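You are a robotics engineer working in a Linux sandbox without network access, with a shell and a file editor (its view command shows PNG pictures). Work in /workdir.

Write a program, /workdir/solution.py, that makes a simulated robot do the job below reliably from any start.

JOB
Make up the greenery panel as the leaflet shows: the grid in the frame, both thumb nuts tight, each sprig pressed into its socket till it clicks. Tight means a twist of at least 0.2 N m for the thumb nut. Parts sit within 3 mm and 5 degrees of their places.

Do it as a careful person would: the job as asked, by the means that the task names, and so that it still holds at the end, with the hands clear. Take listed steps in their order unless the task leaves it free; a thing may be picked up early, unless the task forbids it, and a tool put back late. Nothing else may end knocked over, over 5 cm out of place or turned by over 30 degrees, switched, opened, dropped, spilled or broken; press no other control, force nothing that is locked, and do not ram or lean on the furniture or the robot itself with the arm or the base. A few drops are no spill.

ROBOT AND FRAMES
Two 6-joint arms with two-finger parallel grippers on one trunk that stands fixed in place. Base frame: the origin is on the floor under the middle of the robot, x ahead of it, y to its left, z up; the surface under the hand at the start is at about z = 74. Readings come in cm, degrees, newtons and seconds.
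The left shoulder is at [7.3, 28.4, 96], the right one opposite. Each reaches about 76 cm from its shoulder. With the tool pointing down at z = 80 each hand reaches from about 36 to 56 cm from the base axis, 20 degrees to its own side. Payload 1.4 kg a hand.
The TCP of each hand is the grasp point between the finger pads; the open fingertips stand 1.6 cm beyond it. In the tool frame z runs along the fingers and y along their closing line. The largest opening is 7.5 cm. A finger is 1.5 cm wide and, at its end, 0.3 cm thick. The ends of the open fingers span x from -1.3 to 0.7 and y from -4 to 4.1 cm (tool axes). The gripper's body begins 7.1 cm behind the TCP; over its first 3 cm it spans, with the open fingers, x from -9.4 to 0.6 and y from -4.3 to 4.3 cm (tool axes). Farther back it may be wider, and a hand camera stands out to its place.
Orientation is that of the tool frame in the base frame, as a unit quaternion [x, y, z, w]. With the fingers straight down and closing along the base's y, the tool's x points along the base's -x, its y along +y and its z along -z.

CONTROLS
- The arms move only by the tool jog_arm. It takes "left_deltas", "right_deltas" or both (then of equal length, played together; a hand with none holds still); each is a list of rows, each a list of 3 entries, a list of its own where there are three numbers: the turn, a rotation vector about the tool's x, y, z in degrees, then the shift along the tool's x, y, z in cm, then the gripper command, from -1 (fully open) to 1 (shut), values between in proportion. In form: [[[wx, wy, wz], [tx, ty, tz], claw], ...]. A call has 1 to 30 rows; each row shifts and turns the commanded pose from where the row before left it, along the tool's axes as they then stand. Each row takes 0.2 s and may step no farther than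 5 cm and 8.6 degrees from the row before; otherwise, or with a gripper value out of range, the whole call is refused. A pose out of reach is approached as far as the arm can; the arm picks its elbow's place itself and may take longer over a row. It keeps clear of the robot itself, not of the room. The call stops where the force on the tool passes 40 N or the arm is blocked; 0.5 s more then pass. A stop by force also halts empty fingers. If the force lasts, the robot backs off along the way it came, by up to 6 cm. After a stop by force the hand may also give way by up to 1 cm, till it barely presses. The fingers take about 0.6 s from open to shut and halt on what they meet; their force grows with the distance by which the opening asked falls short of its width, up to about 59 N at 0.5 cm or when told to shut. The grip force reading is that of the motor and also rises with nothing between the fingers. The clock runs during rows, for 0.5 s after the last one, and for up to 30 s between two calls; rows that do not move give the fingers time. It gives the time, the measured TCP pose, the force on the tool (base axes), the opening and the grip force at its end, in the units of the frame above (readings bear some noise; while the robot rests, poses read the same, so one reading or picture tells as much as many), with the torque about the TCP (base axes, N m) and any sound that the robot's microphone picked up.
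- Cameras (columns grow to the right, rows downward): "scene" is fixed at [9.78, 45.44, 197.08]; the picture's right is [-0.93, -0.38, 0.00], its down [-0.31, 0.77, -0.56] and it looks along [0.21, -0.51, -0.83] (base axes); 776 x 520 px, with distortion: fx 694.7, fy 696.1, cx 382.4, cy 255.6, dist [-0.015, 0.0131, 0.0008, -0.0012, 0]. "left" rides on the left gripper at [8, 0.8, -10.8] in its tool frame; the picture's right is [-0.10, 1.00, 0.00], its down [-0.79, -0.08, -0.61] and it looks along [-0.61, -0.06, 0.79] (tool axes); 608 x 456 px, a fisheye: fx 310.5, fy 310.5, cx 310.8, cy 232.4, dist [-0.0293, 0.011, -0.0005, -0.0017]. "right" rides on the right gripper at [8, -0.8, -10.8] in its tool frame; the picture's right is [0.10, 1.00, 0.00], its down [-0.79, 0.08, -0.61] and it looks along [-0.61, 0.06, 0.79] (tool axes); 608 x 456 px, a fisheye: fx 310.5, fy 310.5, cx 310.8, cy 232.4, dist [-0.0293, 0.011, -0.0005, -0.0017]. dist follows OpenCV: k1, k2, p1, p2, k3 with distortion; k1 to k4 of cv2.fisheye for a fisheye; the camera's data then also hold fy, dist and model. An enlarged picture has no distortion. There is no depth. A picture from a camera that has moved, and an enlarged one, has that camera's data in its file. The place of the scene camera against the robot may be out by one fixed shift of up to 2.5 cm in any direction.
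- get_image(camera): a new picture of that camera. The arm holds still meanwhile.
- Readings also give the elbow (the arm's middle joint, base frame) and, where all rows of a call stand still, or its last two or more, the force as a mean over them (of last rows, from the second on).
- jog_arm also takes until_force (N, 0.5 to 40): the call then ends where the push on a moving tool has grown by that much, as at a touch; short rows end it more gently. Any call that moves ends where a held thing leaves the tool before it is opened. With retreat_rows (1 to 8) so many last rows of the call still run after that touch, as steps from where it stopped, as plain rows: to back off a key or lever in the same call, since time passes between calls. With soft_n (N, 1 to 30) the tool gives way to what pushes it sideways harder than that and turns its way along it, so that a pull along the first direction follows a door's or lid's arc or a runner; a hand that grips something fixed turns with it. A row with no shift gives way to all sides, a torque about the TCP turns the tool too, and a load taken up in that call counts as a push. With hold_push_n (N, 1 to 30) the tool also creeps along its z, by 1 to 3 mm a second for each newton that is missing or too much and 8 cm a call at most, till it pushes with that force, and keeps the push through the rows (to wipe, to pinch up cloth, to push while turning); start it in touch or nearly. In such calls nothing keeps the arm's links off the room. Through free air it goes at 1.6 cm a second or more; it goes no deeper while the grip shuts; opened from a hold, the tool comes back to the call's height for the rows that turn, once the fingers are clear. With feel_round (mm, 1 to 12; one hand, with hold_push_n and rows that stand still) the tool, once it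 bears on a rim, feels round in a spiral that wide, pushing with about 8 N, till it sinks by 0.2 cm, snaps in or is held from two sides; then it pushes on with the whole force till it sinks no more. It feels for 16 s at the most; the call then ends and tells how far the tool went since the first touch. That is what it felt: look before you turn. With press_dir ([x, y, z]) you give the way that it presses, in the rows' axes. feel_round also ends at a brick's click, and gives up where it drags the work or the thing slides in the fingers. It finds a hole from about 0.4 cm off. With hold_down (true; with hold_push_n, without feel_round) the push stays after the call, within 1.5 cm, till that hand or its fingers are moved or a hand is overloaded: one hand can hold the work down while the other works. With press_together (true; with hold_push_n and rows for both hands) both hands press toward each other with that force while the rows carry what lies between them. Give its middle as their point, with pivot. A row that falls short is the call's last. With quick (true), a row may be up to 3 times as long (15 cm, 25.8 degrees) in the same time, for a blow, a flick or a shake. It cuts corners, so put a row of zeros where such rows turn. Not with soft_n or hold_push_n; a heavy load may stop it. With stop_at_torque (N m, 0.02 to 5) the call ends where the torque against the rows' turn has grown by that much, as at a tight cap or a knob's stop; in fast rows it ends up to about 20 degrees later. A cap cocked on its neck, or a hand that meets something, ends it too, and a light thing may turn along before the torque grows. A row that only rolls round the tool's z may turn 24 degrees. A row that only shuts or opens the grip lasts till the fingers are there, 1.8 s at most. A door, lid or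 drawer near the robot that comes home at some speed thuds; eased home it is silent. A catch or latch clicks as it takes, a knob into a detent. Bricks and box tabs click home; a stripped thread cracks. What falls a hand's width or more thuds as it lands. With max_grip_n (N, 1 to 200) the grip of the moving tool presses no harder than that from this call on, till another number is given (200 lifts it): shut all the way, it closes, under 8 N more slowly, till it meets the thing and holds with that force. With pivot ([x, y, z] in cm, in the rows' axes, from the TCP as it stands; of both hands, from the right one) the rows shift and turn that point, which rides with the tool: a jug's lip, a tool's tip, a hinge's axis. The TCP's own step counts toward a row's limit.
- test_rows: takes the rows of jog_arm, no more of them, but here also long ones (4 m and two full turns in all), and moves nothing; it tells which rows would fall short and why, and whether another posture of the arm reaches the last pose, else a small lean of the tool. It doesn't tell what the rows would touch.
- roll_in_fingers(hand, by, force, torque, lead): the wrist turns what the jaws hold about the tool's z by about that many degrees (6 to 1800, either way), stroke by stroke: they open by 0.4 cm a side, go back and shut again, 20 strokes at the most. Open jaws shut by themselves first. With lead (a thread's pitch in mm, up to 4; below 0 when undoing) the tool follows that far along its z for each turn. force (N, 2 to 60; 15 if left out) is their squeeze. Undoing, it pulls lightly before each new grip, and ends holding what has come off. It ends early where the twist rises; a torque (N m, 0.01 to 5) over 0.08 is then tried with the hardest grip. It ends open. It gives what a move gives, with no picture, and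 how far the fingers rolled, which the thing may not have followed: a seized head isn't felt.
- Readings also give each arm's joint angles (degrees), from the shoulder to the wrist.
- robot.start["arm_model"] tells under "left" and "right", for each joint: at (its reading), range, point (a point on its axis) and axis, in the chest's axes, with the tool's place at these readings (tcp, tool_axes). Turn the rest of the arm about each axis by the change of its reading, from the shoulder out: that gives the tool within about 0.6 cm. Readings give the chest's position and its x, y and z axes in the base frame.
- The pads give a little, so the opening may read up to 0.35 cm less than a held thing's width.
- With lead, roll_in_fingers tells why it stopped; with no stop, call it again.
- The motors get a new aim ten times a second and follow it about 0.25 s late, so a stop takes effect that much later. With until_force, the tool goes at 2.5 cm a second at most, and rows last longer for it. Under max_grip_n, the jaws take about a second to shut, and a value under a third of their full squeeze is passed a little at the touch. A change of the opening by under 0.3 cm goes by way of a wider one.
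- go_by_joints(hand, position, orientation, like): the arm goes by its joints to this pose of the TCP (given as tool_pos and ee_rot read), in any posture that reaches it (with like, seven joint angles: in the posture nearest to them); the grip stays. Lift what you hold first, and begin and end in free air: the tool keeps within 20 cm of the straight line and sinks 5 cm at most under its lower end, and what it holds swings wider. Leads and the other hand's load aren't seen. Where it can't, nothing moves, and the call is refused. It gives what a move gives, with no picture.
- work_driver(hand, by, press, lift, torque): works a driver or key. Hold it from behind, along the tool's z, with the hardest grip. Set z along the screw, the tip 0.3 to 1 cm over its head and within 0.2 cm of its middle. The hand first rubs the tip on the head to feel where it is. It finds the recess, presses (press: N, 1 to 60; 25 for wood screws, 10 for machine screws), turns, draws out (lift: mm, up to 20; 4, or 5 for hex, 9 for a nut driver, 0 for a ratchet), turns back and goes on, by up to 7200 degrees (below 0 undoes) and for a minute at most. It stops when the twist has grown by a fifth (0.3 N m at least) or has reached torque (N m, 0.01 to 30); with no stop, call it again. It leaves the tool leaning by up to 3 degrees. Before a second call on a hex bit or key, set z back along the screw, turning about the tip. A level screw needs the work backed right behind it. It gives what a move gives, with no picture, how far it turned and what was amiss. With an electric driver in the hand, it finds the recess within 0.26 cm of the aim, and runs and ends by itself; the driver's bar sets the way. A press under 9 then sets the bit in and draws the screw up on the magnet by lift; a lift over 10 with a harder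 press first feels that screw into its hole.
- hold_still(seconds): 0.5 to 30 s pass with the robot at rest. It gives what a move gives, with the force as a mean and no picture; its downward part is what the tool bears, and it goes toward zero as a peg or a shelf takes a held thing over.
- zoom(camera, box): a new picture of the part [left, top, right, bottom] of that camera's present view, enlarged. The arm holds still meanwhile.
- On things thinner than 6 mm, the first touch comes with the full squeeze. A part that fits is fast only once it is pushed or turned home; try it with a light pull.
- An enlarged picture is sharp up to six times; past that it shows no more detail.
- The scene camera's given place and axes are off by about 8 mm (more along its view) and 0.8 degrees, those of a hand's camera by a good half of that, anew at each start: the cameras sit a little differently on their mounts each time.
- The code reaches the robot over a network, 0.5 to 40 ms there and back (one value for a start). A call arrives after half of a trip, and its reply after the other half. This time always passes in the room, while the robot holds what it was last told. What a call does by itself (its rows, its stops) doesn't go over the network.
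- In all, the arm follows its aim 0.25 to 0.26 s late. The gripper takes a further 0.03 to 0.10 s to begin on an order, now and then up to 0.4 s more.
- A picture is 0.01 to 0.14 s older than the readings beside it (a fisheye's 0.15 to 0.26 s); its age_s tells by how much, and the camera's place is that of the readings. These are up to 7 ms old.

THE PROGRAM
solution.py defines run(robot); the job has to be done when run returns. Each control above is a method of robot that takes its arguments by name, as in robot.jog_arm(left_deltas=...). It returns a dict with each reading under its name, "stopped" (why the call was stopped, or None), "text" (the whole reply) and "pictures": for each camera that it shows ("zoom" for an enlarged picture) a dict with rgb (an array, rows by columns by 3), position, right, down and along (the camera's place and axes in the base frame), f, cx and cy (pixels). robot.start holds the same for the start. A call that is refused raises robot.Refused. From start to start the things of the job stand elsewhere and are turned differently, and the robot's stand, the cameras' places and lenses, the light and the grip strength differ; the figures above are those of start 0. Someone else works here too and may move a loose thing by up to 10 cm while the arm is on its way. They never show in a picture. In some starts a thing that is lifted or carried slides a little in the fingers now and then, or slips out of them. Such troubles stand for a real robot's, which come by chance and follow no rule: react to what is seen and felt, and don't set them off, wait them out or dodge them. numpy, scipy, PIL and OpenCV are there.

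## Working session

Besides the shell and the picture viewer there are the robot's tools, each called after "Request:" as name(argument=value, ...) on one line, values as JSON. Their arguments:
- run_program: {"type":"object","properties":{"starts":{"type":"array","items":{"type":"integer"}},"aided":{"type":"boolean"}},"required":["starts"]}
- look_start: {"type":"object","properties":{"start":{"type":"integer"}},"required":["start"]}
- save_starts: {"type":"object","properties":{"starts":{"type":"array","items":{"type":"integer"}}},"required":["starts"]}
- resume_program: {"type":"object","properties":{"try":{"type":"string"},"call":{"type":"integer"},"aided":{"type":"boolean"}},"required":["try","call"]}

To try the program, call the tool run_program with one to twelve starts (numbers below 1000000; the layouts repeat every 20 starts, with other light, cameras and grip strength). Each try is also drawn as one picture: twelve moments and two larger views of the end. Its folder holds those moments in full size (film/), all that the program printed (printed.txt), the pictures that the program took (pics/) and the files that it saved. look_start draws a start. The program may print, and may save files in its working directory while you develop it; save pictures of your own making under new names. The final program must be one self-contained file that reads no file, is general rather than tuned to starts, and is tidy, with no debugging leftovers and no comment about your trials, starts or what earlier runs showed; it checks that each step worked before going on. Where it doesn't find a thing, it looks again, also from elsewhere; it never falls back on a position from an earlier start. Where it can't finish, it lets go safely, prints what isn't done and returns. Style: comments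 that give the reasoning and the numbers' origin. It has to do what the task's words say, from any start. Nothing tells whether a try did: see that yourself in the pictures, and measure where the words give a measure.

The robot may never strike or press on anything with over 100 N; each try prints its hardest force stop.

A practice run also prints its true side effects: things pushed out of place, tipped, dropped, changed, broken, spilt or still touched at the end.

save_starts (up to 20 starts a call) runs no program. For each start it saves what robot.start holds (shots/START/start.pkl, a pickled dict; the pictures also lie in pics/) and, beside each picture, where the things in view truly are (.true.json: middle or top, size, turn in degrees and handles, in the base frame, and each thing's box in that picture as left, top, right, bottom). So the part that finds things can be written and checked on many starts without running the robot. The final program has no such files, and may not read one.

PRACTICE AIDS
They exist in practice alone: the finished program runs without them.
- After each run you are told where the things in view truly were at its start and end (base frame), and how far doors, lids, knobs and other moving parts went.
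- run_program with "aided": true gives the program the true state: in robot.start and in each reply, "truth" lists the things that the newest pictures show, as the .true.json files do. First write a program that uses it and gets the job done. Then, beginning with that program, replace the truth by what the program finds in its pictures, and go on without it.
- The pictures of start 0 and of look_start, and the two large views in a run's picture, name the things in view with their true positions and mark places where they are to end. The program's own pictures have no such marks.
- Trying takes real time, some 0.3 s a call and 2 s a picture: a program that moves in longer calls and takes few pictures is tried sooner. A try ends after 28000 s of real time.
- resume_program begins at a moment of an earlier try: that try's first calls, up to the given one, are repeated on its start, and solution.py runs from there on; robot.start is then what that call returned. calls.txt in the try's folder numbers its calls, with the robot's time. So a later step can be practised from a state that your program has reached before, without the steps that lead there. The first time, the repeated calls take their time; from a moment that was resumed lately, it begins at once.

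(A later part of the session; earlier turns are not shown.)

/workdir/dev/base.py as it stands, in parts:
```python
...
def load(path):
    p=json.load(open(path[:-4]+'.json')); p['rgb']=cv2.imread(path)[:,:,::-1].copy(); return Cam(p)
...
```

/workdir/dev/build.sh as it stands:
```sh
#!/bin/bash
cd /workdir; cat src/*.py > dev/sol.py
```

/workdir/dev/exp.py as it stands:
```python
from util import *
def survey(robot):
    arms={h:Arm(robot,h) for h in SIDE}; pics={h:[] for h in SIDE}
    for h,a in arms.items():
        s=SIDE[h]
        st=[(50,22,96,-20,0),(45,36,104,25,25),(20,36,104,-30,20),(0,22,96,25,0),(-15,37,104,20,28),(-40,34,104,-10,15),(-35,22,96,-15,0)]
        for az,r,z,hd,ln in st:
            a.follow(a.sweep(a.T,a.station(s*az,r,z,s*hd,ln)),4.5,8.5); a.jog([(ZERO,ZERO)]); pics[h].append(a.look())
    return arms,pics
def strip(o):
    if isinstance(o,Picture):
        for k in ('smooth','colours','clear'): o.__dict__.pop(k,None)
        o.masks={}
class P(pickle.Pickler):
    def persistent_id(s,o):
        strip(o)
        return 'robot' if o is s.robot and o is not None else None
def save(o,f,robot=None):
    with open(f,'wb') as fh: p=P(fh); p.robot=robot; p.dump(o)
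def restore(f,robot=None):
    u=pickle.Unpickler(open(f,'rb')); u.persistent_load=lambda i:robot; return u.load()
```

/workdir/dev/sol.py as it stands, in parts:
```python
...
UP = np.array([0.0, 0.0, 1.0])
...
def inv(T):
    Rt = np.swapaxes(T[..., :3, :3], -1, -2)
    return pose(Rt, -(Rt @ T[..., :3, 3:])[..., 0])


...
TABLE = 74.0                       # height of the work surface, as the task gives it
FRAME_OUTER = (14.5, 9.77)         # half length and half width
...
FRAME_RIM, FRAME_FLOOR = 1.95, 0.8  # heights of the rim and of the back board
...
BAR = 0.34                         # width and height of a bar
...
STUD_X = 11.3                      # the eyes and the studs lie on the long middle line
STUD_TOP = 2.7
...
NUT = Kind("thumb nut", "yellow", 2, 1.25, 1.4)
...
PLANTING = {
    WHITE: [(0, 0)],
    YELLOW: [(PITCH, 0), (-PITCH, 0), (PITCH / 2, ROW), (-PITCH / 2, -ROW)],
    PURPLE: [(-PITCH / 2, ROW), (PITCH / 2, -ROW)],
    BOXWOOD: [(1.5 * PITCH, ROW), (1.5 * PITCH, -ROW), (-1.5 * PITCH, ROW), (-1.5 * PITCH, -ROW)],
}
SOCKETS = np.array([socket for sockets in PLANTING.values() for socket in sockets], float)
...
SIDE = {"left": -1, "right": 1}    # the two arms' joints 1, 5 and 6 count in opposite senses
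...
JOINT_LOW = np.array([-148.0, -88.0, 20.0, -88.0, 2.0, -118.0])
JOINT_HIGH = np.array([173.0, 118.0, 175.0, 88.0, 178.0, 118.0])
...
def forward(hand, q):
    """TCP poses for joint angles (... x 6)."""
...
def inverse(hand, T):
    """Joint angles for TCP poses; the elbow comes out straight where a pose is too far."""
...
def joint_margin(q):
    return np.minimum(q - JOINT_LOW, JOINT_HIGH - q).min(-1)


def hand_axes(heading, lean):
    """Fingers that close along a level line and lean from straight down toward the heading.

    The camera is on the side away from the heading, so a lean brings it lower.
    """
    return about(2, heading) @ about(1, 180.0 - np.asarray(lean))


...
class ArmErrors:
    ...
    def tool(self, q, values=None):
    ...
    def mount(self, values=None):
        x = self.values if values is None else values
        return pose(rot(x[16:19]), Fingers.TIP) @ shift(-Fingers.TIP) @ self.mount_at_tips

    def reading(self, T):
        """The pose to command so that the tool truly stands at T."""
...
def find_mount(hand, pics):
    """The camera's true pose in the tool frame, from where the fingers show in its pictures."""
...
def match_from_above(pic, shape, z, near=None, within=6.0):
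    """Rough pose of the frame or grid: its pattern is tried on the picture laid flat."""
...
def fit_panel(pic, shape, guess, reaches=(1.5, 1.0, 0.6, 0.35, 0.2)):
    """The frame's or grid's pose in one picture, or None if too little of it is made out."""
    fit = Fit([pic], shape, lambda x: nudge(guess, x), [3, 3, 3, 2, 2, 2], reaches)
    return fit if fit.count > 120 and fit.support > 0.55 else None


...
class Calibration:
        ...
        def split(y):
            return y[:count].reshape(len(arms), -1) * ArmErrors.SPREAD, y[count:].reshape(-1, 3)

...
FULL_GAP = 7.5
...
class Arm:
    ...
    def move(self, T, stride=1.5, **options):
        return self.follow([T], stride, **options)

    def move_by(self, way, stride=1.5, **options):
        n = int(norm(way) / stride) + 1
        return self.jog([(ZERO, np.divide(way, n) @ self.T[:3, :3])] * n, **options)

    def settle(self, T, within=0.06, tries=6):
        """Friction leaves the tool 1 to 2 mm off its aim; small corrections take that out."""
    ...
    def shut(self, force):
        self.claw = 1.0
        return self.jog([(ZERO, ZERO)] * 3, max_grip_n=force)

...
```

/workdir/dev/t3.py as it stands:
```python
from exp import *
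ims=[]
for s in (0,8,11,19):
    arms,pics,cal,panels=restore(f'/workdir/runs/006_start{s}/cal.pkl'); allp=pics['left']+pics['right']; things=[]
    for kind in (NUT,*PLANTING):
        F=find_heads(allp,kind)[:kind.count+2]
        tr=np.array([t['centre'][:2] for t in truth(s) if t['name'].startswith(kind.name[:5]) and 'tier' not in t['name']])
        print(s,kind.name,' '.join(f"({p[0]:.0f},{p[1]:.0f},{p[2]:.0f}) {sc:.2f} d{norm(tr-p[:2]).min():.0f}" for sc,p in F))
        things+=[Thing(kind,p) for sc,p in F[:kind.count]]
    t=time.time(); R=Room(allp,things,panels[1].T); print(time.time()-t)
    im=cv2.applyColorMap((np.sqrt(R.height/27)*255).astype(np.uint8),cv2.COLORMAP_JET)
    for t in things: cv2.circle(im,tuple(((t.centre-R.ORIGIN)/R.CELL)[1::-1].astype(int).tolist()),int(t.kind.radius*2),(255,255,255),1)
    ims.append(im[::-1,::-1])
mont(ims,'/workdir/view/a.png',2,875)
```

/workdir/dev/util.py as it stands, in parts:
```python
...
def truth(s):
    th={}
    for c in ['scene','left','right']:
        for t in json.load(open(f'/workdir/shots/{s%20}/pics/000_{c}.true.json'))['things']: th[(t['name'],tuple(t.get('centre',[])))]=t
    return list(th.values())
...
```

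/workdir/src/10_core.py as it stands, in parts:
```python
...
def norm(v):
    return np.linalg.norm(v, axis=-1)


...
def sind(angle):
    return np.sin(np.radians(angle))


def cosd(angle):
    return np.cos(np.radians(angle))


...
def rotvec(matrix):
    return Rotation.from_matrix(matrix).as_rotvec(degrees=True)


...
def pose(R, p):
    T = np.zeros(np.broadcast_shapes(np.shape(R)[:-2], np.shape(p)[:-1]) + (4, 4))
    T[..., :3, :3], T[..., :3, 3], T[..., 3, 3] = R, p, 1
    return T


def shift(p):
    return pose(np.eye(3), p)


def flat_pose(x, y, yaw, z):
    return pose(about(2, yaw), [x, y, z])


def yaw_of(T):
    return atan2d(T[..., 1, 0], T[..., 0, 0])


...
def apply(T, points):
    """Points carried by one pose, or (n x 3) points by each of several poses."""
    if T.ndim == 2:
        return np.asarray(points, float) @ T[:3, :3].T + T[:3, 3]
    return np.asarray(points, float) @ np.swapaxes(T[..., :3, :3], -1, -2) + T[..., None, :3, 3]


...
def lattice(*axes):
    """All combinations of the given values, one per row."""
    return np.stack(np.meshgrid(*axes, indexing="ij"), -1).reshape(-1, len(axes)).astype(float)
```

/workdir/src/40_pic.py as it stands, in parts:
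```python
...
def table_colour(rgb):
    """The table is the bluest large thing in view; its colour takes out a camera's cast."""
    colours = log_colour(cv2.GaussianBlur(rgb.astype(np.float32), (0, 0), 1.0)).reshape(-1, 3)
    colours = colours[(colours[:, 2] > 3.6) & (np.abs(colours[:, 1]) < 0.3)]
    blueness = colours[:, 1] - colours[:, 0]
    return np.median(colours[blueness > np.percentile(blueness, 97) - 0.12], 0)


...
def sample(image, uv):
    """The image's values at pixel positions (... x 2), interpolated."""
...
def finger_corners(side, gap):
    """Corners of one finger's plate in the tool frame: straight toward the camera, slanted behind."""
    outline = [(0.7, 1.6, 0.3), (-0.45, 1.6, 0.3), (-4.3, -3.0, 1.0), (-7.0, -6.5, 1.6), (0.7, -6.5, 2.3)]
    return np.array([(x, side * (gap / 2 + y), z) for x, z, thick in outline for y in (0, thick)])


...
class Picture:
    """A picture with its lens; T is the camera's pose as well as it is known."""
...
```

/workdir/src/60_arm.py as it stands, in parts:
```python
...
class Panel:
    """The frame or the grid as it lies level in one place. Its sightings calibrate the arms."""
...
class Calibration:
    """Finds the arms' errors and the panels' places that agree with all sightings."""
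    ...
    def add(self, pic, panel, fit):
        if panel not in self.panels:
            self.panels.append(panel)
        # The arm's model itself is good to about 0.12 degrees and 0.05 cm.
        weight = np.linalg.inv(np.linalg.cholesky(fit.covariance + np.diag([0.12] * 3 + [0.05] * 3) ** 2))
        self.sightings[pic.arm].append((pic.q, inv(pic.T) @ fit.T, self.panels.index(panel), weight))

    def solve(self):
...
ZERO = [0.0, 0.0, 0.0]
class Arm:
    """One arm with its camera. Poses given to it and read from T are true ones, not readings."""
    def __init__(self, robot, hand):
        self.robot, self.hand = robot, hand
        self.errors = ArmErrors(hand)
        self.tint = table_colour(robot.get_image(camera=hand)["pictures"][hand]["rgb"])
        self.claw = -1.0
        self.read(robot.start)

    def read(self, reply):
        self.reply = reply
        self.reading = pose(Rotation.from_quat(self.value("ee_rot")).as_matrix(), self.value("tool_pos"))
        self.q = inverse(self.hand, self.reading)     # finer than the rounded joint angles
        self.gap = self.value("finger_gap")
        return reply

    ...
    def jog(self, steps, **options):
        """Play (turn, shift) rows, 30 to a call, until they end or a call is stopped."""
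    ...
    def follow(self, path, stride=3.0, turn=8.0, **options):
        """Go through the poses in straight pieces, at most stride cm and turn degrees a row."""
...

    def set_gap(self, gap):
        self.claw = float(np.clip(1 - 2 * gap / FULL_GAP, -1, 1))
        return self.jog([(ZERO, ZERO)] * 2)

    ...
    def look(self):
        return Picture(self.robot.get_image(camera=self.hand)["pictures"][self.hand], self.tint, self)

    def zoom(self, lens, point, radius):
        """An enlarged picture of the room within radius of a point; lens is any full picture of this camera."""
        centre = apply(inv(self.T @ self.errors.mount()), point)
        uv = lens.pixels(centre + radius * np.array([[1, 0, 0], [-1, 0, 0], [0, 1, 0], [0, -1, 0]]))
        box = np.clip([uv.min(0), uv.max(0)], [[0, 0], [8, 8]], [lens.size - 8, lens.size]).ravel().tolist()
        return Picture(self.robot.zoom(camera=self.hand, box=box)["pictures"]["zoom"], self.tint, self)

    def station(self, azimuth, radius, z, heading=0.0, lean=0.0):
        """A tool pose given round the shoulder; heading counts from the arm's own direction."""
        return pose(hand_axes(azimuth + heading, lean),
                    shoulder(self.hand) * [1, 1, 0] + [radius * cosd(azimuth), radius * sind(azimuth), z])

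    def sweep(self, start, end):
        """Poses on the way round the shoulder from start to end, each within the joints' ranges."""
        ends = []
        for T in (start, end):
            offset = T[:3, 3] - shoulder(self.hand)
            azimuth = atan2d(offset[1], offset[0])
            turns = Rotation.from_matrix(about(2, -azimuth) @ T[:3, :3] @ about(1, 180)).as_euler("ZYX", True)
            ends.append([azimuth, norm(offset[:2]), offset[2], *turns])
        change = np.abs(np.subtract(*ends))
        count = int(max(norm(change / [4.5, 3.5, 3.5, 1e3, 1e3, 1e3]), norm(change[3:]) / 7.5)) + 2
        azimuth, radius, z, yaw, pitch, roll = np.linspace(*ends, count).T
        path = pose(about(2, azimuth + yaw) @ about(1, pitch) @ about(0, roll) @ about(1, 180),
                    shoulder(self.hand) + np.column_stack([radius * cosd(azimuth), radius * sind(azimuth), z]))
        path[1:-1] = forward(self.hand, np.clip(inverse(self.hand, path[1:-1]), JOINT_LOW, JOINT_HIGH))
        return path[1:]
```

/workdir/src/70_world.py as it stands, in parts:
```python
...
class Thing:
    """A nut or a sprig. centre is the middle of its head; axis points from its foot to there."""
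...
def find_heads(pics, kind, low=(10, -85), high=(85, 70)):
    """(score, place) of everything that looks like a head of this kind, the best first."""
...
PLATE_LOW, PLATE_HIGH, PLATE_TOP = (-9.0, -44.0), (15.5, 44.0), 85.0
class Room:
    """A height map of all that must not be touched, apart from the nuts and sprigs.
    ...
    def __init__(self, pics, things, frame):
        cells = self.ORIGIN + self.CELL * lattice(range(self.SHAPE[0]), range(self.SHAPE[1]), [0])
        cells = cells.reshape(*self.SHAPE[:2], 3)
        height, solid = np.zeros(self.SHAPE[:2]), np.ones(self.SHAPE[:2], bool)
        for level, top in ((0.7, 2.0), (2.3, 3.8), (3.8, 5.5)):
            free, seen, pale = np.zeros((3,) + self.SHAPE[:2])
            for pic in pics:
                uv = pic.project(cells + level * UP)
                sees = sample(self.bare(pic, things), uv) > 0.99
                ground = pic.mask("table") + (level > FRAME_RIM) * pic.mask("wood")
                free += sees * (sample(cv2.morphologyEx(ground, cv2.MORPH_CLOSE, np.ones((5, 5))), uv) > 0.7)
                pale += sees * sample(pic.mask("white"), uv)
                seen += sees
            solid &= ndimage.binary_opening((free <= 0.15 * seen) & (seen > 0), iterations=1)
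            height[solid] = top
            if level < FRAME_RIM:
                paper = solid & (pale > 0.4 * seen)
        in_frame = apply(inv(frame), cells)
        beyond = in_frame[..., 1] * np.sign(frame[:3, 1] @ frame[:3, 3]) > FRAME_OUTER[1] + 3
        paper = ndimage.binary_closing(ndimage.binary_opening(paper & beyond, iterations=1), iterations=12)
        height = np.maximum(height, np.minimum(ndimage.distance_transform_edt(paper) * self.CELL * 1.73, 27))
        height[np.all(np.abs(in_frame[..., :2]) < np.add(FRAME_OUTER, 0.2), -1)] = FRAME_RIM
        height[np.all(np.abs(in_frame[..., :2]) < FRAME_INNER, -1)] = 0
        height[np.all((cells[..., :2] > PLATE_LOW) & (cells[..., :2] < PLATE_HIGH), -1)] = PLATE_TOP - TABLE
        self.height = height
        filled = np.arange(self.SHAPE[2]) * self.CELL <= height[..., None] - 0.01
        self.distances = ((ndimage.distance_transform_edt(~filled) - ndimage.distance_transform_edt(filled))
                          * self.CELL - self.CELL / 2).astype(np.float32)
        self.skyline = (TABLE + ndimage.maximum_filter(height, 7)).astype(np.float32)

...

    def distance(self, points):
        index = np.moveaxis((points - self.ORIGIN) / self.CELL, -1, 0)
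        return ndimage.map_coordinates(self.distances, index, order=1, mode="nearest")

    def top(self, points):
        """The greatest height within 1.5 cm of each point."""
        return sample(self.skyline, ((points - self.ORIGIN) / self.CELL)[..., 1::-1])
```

View /workdir/view/a.png

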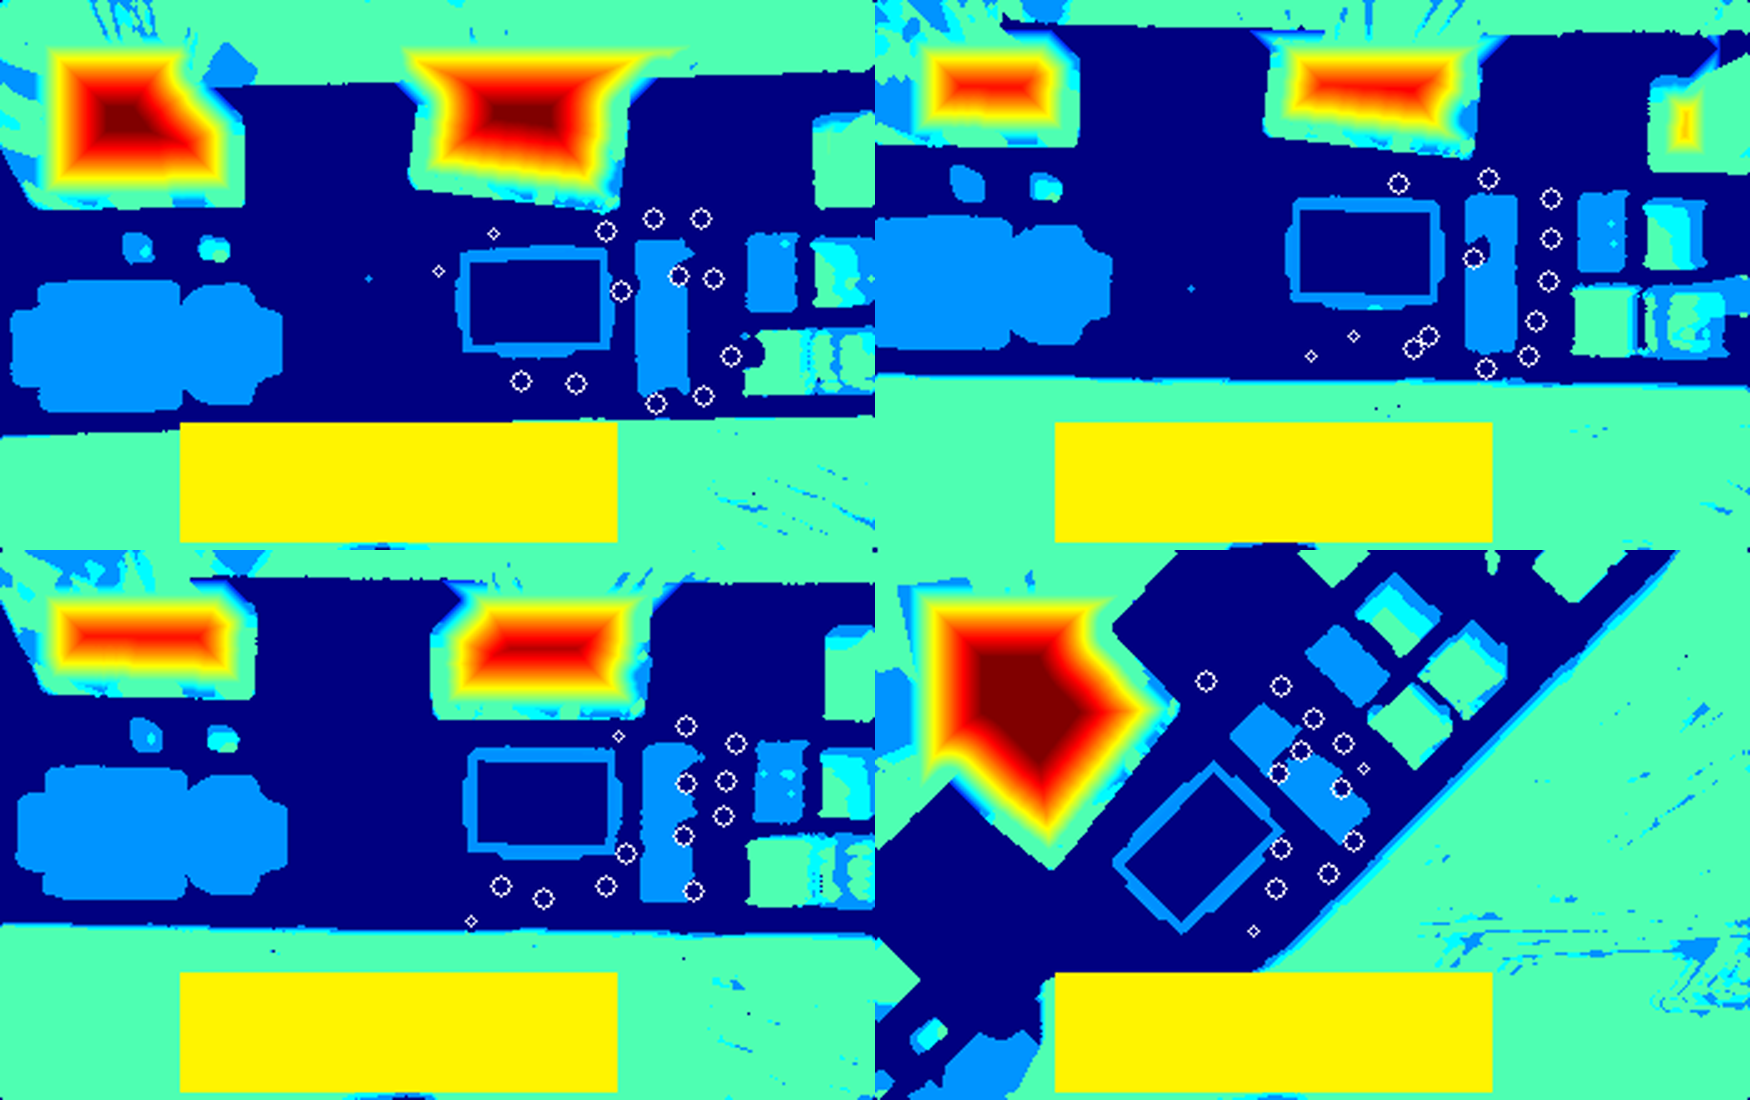

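```bash
cd /workdir; python3 - <<'E'
s=open('/workdir/src/70_world.py').read()
a=s.index("        in_frame = apply(inv(frame), cells)"); b=s.index("        height[np.all(np.abs(in_frame[..., :2]) < np.add")
s=s[:a]+'''        in_frame = apply(inv(frame), cells)
        away = frame[:3, 1] * np.sign(frame[:3, 1] @ frame[:3, 3])
        depth = (cells - frame[:3, 3]) @ away
        height[depth < np.percentile(depth[table], 0.5) + 0.7] = 0      # the floor before the table's edge
        stand = (height > 0) & ndimage.binary_dilation(paper & (depth > FRAME_OUTER[1] + 5), iterations=16)
        stand = ndimage.binary_fill_holes(stand & (depth > FRAME_OUTER[1] + 3)).astype(np.float32)
        slope = [sample(stand, self.index(cells - run * away)[..., 1::-1]) for run in np.arange(0, 16, self.CELL)]
        height = np.where(stand, np.cumprod(slope, 0).sum(0) * self.CELL * np.tan(np.radians(60)), height)
'''+s[b:]
s=s.replace('''                paper = solid & (pale > 0.4 * seen)
''','''                table, paper = (ndimage.binary_opening(votes > 0.6 * seen, iterations=3) for votes in (free, pale))
''')
s=s.replace('''    def distance(self, points):
        index = np.moveaxis((points - self.ORIGIN) / self.CELL, -1, 0)
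        return ndimage.map_coordinates(self.distances, index, order=1, mode="nearest")
''','''    def index(self, points):
        return (points - self.ORIGIN) / self.CELL

    def distance(self, points):
        return ndimage.map_coordinates(self.distances, np.moveaxis(self.index(points), -1, 0), order=1, mode="nearest")
''').replace("sample(self.skyline, ((points - self.ORIGIN) / self.CELL)[..., 1::-1])","sample(self.skyline, self.index(points)[..., 1::-1])")
s+='''def hand_points(hand, gap):
    """Points on the hand's surface in the tool frame, and the room to be left round each."""
    rows = []
    for side in (1, -1):
        corners = finger_corners(side, gap)
        for a, b, count in ((0, 8, 9), (2, 4, 7), (4, 6, 4), (2, 8, 6)):
            rows += [(*p, 0.0) for face in (0, 1) for p in np.linspace(corners[a + face], corners[b + face], count)]
    rows += [(*p, 0.8) for p in lattice(np.linspace(-11.2, 0.6, 5), np.linspace(-4.6, 4.6, 4), [-6.6, -10.2])]
    rows += [(*p, 5.0) for p in lattice([-4.4], [0], [-16, -20, -24])]                   # the wrist's motors
    rows += [(x, -0.8 * SIDE[hand], -12.8, r) for x, r in ((3, 1.0), (6, 1.0), (9, 2.4))]   # the camera on its rod
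    return np.array(rows)[:, :3], np.array(rows)[:, 3]


'''
open('/workdir/src/70_world.py','w').write(s)
E
cat > src/80_job.py <<'E'
# ---------------------------------------------------------------------------
# The work cell: looking round, choosing grips and travelling
# ---------------------------------------------------------------------------

class Trouble(Exception):
    """A step did not work out; the hand is empty or can safely let go."""


# Where the hands look from: azimuth, radius, height, heading and lean, for the right arm; the
# left one mirrors them. The far ones pass over the leaflets. The last is the place of rest.
LOOKOUTS = [(50, 22, 96, -20, 0), (45, 36, 104, 25, 25), (20, 36, 104, -30, 20), (0, 22, 96, 25, 0),
            (-15, 37, 104, 20, 28), (-40, 34, 104, -10, 15), (-35, 22, 96, -15, 0)]
HEADINGS = np.arange(-180.0, 180.0, 10.0)


class Cell:
    def __init__(self, robot):
        self.robot = robot
        self.arms = [Arm(robot, hand) for hand in SIDE]
        self.calibration = Calibration(self.arms)
        self.frame = self.grid = self.room = self.busy = None
        self.things = []

    # -- Looking round ------------------------------------------------------

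    def lookout(self, arm, azimuth, radius, z, heading, lean):
        return arm.station(SIDE[arm.hand] * azimuth, radius, z, SIDE[arm.hand] * heading, lean)

    def tour(self, arm, lookouts):
        pics = []
        for lookout in lookouts:
            arm.follow(arm.sweep(arm.T, self.lookout(arm, *lookout)), 4.5, 8.5)
            arm.pause()
            pics.append(arm.look())
        return pics

    def survey(self):
        pics = []
        for arm in self.arms:
            own = self.tour(arm, LOOKOUTS)
            arm.errors.mount_at_tips = find_mount(arm.hand, own)
            pics += own
        self.grid, self.frame = (self.find_panel(pics, shape) for shape in (Grid, Frame))
        self.calibration.solve()
        self.calibration = Calibration(self.arms)      # once more, now that the cameras are known better
        for panel, pic in itertools.product((self.grid, self.frame), pics):
            self.sight(pic, panel)
        self.calibration.solve()
        self.things = [Thing(kind, place) for kind in (NUT, *PLANTING)
                       for _, place in find_heads(pics, kind)[:kind.count]]
        self.room = Room(pics, self.things, self.frame.T)
        return pics

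    def find_panel(self, pics, shape):
        fits = [(pic, fit_panel(pic, shape, match_from_above(pic, shape, TABLE))) for pic in pics]
        fits = [(pic, fit) for pic, fit in fits if fit]
        if not fits:
            return None
        panel = Panel(shape, max((fit for _, fit in fits), key=lambda fit: fit.count * fit.support).T, TABLE)
        for pic, fit in fits:
            if norm(fit.T[:3, 3] - panel.T[:3, 3]) < 6:
                self.sight(pic, panel, fit.T @ flat_pose(0, 0, 180 * (fit.T[:3, 0] @ panel.T[:3, 0] < 0), 0))
        return panel

    def sight(self, pic, panel, guess=None):
        fit = fit_panel(pic, panel.shape, panel.T if guess is None else guess, (0.8, 0.5, 0.3, 0.2))
        if fit:
            self.calibration.add(pic, panel, fit)
        return fit

    # -- Choosing poses and travelling --------------------------------------

    def clearance(self, arm, poses, gap, ignore=None):
        """The least distance between the hand and anything else, for each pose."""
        points, room = hand_points(arm.hand, gap)
        points = apply(poses, points)
        distance = np.minimum(self.room.distance(points), points[..., 2] - TABLE + 0.4)
        for thing in self.things:
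            if thing is not ignore:
                offset = points - thing.centre
                offset[..., 2] = np.maximum(offset[..., 2], 0)     # the hand comes and goes from above
                distance = np.minimum(distance, norm(offset) - thing.kind.radius)
        return (distance - room).min(-1)

    def reach(self, arm, poses, rise=3.5):
        """The joints' least distance from their stops, in the poses and a little above them."""
        return np.minimum(*(joint_margin(inverse(arm.hand, arm.errors.reading(shift(z * UP) @ poses)))
                            for z in (0, rise)))

    def cost(self, arm, poses, gap, ignore=None):
        """0 for a pose that is easy to reach and well clear of all things; about 10 where it would touch."""
        margin = self.reach(arm, poses)
        cost, able = np.full(margin.shape, np.inf), margin > 0
        if able.any():
            lack = np.maximum(1.0 - self.clearance(arm, poses[able], gap, ignore), 0)
            cost[able] = 10 * lack ** 2 + 4 * np.maximum(1 - margin[able] / 15, 0) ** 2
        return cost

    def travel(self, arm, goal, load=None):
        """Go up, round the shoulder and down to the goal; load holds points of what is carried."""
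        if self.busy not in (None, arm):
            self.rest(self.busy)
        self.busy, start = arm, arm.T
        path = np.concatenate([[start], arm.sweep(start, goal)])
        points, room = hand_points(arm.hand, arm.gap)
        lift = (self.skyline(apply(path, points), room) + room - apply(path, points)[..., 2]).max(1)
        if load is not None:
            tops = self.skyline(apply(path, load), 0.5)
            tops[tops == PLATE_TOP] = TABLE     # what lies under the plate's rim stays under it
            lift = np.maximum(lift, (tops - apply(path, load)[..., 2]).max(1))
        level = ndimage.maximum_filter1d(path[:, 2, 3] + lift + 1.5, 5)
        path[:, 2, 3] = np.maximum(path[:, 2, 3], level)
        rise, fall = (shift(np.minimum(3.0, above_it[2, 3] - T[2, 3]) * UP) @ T
                      for T, above_it in ((start, path[0]), (goal, path[-1])))
        arm.follow([rise, *arm.reachable(path), fall, goal], 4.0)
        if arm.reply["stopped"]:
            raise Trouble(f"the {arm.hand} hand was stopped on its way ({arm.reply['stopped']})")
        arm.pause()

    def skyline(self, points, room):
        tops = self.room.top(points)
        for thing in self.things:
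            near = norm(points[..., :2] - thing.centre[:2]) < thing.kind.radius + room + 2
            tops = np.maximum(tops, near * (thing.centre[2] + max(thing.kind.radius, -thing.axis[2] * 3.6)))
        return np.maximum(tops, TABLE + STUD_TOP)

    def rest(self, arm):
        self.travel(arm, self.lookout(arm, *LOOKOUTS[-1]))
        self.busy = None


E
python3 - <<'E'
s=open('/workdir/src/60_arm.py').read()
s=s.replace('''    def set_gap(self, gap):''','''    def pause(self, rows=1):
        """Stand still; a hand camera's picture is up to 0.26 s old."""
        return self.jog([(ZERO, ZERO)] * rows)

    def set_gap(self, gap):''').replace("return self.jog([(ZERO, ZERO)] * 2)","return self.pause(2)")
s=s.replace('''        path[1:-1] = forward(self.hand, np.clip(inverse(self.hand, path[1:-1]), JOINT_LOW, JOINT_HIGH))
        return path[1:]
''','''        return path[1:]

    def reachable(self, poses):
        """The poses, changed as far as the joints' ranges demand."""
        return self.errors.tool(np.clip(inverse(self.hand, self.errors.reading(poses)), JOINT_LOW, JOINT_HIGH))
''').replace("from start to end, each within the joints' ranges.","from start to end.")
s=s.replace('''        self.tint = table_colour(robot.get_image(camera=hand)["pictures"][hand]["rgb"])
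''','''        self.lens = Picture(robot.start["pictures"][hand], None)
        self.tint = table_colour(self.lens.rgb)
''')
s=s.replace('''    def zoom(self, lens, point, radius):
        """An enlarged picture of the room within radius of a point; lens is any full picture of this camera."""''','''    def zoom(self, point, radius):
        """An enlarged picture of the room within radius of a point."""''').replace("uv = lens.pixels","uv = self.lens.pixels").replace("[lens.size - 8, lens.size]).ravel().tolist()","[self.lens.size - 8, self.lens.size])").replace("box=box)","box=box.ravel().tolist())")
open('/workdir/src/60_arm.py','w').write(s)
E
dev/build.sh; cd dev; python3 t3.py >/dev/null; python3 - <<'E'
import pickle
for s in range(20): print(sorted(pickle.load(open(f'/workdir/shots/{s}/start.pkl','rb'))['pictures']),end='')
E
cat > t4.py <<'E'
from exp import *
# can one arm both take and lay the grid?
FR={0:(39.2,-28),2:(44.2,-23),3:(49.2,-28),6:(44.2,-20.5),7:(49.2,-8),13:(44.2,-23),14:(44.2,-8),15:(39.2,-28),16:(49.2,-2),18:(44.2,-23)}
for s in range(20):
    T=truth(s); g=[t for t in T if 'grid' in t['name']][0]; f=[t for t in T if 'frame' in t['name']]
    F=flat_pose(*f[0]['centre'][:2],f[0]['yaw'],74.8) if f else flat_pose(*FR[s],-90,74.8); G=flat_pose(*g['centre'][:2],g['yaw'],74)
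    o=lattice(range(11),HEADINGS,range(0,45,5)); H=pose(hand_axes(o[:,1],o[:,2]),np.c_[SOCKETS[o[:,0].astype(int)],np.full(len(o),2.2)])
    out=[]
    for h in SIDE:
      for flip in (0,180):
        m=np.min([joint_margin(inverse(h,shift(z*UP)@X@H)) for X in (G,F@flat_pose(0,0,flip,0)) for z in (0,4)],0)
        c=np.where(m>5,o[:,2]/10+norm(SOCKETS[o[:,0].astype(int)])/3,99); i=c.argmin(); out.append((c[i].round(1),h,o[i]))
    print(s,min(out,key=lambda e:e[0]))
E
python3 t4.py
```

```text
['left', 'right', 'scene']['left', 'right', 'scene']['left', 'right', 'scene']['left', 'right', 'scene']['left', 'right', 'scene']['left', 'right', 'scene']['left', 'right', 'scene']['left', 'right', 'scene']['left', 'right', 'scene']['left', 'right', 'scene']['left', 'right', 'scene']['left', 'right', 'scene']['left', 'right', 'scene']['left', 'right', 'scene']['left', 'right', 'scene']['left', 'right', 'scene']['left', 'right', 'scene']['left', 'right', 'scene']['left', 'right', 'scene']['left', 'right', 'scene']0 (np.float64(0.0), 'right', array([   0., -180.,    0.]))
1 (np.float64(0.0), 'right', array([   0., -180.,    0.]))
2 (np.float64(3.0), 'right', array([ 0., 40., 30.]))
3 (np.float64(2.0), 'right', array([ 0., 10., 20.]))
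4 (np.float64(0.0), 'left', array([  0., -70.,   0.]))
5 (np.float64(2.3), 'left', array([  2., -70.,   0.]))
6 (np.float64(0.0), 'right', array([  0., -10.,   0.]))
7 (np.float64(2.3), 'left', array([  2., -60.,   0.]))
8 (np.float64(3.0), 'right', array([   0., -120.,   30.]))
9 (np.float64(0.0), 'left', array([  0., -60.,   0.]))
10 (np.float64(2.3), 'left', array([  2., -60.,   0.]))
11 (np.float64(0.0), 'right', array([   0., -180.,    0.]))
12 (np.float64(0.0), 'right', array([   0., -180.,    0.]))
13 (np.float64(2.0), 'right', array([ 0., 30., 20.]))
14 (np.float64(0.0), 'left', array([  0., 160.,   0.]))
15 (np.float64(0.0), 'right', array([ 0., 20.,  0.]))
16 (np.float64(0.0), 'left', array([  0., -60.,   0.]))
17 (np.float64(2.3), 'left', array([  2., -70.,   0.]))
18 (np.float64(0.0), 'right', array([ 0., 30.,  0.]))
19 (np.float64(0.0), 'left', array([  0., -90.,   0.]))
```

View /workdir/view/a.png

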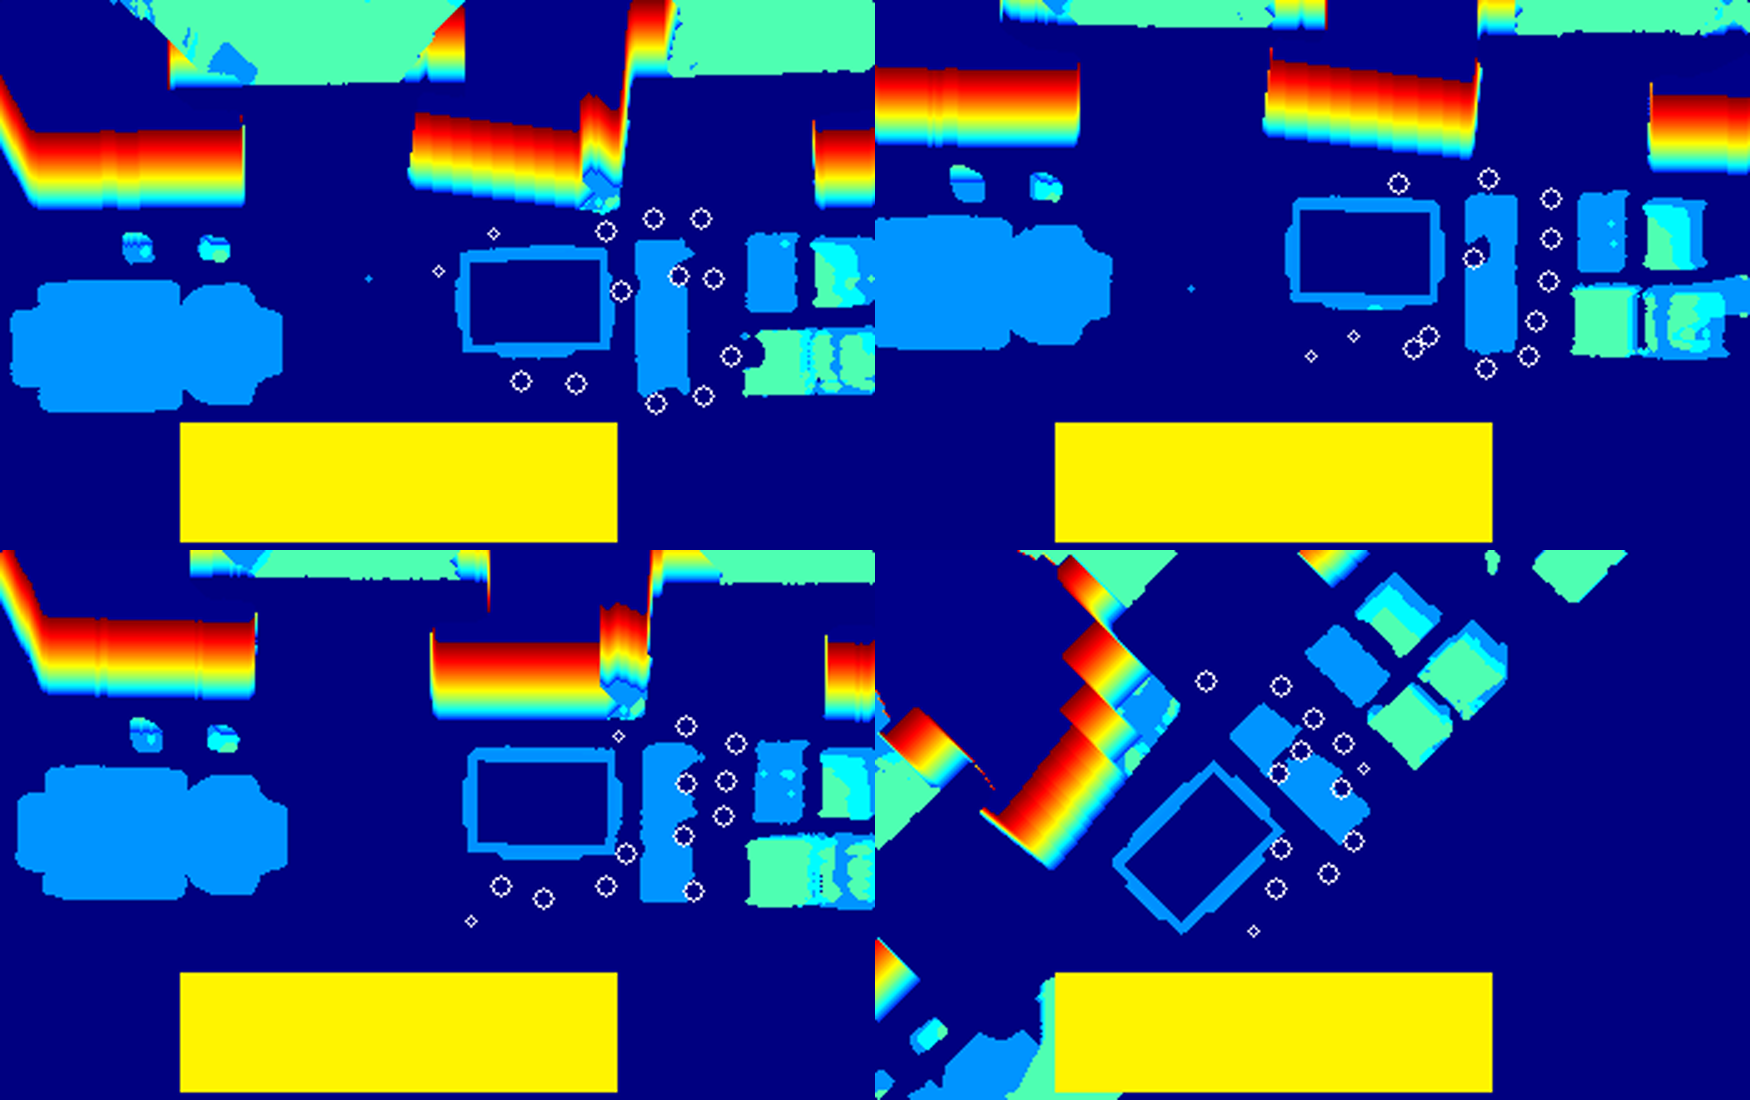

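```bash
cd /workdir; python3 - <<'E'
s=open('/workdir/src/70_world.py').read()
a=s.index("        stand = (height > 0) &"); b=s.index("        slope = [")
s=s[:a]+'''        beyond = (height > 0) & (depth > FRAME_OUTER[1] + 4)
        stand = ndimage.binary_fill_holes(ndimage.binary_propagation(paper & beyond, mask=beyond)).astype(np.float32)
'''+s[b:]
open('/workdir/src/70_world.py','w').write(s)
s=open('/workdir/src/80_job.py').read()
s=s.replace('''    # -- Choosing poses and travelling''','''    def views(self, arm, target, distance, count, leans=(-15, 0, 15, 30, 45)):
        """Pictures of a point from count sides, as different as the arm can manage."""
        R = hand_axes(*lattice(HEADINGS, leans).T)
        # The fingers hide the picture's lower half, so the point is put 18 degrees above its middle.
        poses = pose(R, target - R @ apply(arm.errors.mount(), distance * np.array([0, -sind(18), cosd(18)])))
        cost = self.cost(arm, shift(-2 * UP) @ poses, FULL_GAP)
        poses = poses[cost < min(cost.min() + 1, 10)]
        novelty = -norm((poses - arm.T)[:, :3, :3]).sum(1)
        for taken in range(count if len(poses) else 0):
            T = poses[novelty.argmax()]
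            novelty = np.minimum(norm((poses - T)[:, :3, :3]) @ [1, 0, 2], novelty if taken else np.inf)
            self.travel(arm, T)
            yield arm.look()

    # -- Choosing poses and travelling''')
open('/workdir/src/80_job.py','w').write(s)
E
git mv 2>/dev/null; mv src/80_job.py src/80_cell.py
cat > src/90_job.py <<'E'
# ---------------------------------------------------------------------------
# The job
# ---------------------------------------------------------------------------

PINCH = np.array([0.0, 0.0, 1.0])      # the middle of the fingertips' flat ends, in the tool frame


def pinch(heading, lean, foot):
    """Poses in which the fingertips hold an upright round thing and end level with its point foot."""
    R = hand_axes(heading, lean)
    drop = np.maximum(0.7 * sind(lean), -0.45 * sind(lean)) + 0.6 * cosd(lean)
    return pose(R, foot + np.multiply.outer(drop, UP) - R @ PINCH)


def raised(T, height):
    return shift(height * UP) @ T


class Job(Cell):
    def plan_grid(self):
        """The arm, its pose on one of the grid's sockets, and the grid's pose in the frame."""
        index, heading, lean = lattice(range(len(SOCKETS)), HEADINGS, range(0, 50, 10)).T
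        sockets = SOCKETS[index.astype(int)]
        grips = pinch(heading, lean, np.column_stack([sockets, np.full(len(index), BAR + 0.2)]))
        awkward = lean / 15 + norm(sockets) / 2 + np.abs(cosd(heading))
        plans = []
        for arm, turn in itertools.product(self.arms, (0, 180)):
            seat = flat_pose(0, 0, turn, FRAME_FLOOR)
            cost = awkward + sum(self.cost(arm, T @ grips, 3.0) for T in (self.grid.T, self.frame.T @ seat))
            plans.append((cost.min(), arm, grips[cost.argmin()], seat))
        return min(plans, key=lambda plan: plan[0])


E
dev/build.sh
cat >> dev/exp.py <<'E'
def say(arm,tag=''):
    r=arm.reply; h=arm.hand
    extra=[l for l in r['text'].split('\n') if not l.startswith(('left_','right_','chest','time_s'))]
    print(tag,'t',r['time_s'],'p',arm.T[:3,3],'F',r.get(h+'_mean force',r[h+'_wrist_force']),'M',r[h+'_moment'],'gap',arm.gap,r[h+'_grasp_force'],'|',' '.join(extra)[:420])
def d6(T): return np.r_[rotvec(T[:3,:3]),T[:3,3]]
E
cat > solution.py <<'E'
import sys; sys.path.insert(0,'/workdir/dev')
from exp import *
def run(robot):
    J=Job(robot); pics=J.survey(); save((J,pics),'survey.pkl',robot)
    c,arm,grip,seat=J.plan_grid(); print(c,arm.hand,grip[:3,3],grip[:3,2])
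    for p in J.views(arm,J.frame.T[:3,3],27,4):
        f=J.sight(p,J.frame); print('frame',f and (f.count,round(f.support,2),d6(inv(J.frame.T)@f.T)))
    J.calibration.solve()
    arm.set_gap(3.0); J.travel(arm,raised(J.grid.T@grip,5))
    f=fit_panel(arm.look(),Grid,J.grid.T); print('grid',f.count,round(f.support,2),d6(inv(J.grid.T)@f.T))
    G=flat_pose(*f.T[:2,3],yaw_of(f.T),f.T[2,3])
    arm.move(raised(G@grip,1.6)); arm.settle(raised(G@grip,1.6)); arm.move(G@grip,.5); arm.settle(G@grip); say(arm,'down')
    arm.shut(200); say(arm,'shut')
    arm.move_by(3*UP,1); arm.pause(); say(arm,'up')
    def held(H):
        p=arm.look(); f=fit_panel(p,Grid,arm.T@H); print('held',f.count,round(f.support,2),d6(grip@inv(arm.T)@f.T)); return p,inv(arm.T)@f.T
    p,H=held(inv(grip))
    load=apply(H,lattice(np.linspace(-12.7,12.7,9),np.linspace(-8,8,6),[0]))
    J.travel(arm,raised(J.frame.T@seat@inv(H),3.5),load)
    for k in range(2):
        p,H=held(H); f=J.sight(p,J.frame); print('frame',f and (f.count,round(f.support,2),d6(inv(J.frame.T)@f.T))); J.calibration.solve()
        T=raised(J.frame.T@seat@inv(H),2.4); arm.move(T,.5); print(arm.settle(T,.04)); arm.pause()
    p,H=held(H); print(d6(inv(J.frame.T@seat)@arm.T@H)); say(arm,'hover')
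    for sx in (1,-1): arm.zoom(apply(J.frame.T,[sx*STUD_X,0,2.7]),3)
    arm.move_by(-2.6*UP,.2,until_force=8); say(arm,'lower'); arm.pause(); held(H)
    arm.set_gap(3.0); arm.move_by(4*UP)
    for p in J.views(arm,J.frame.T[:3,3],25,1):
        f=fit_panel(p,Grid,J.frame.T@seat); print('seat',f.count,round(f.support,2),d6(inv(J.frame.T@seat)@f.T))
    save(J,'job.pkl',robot)
E
```

```text
(no output)
```

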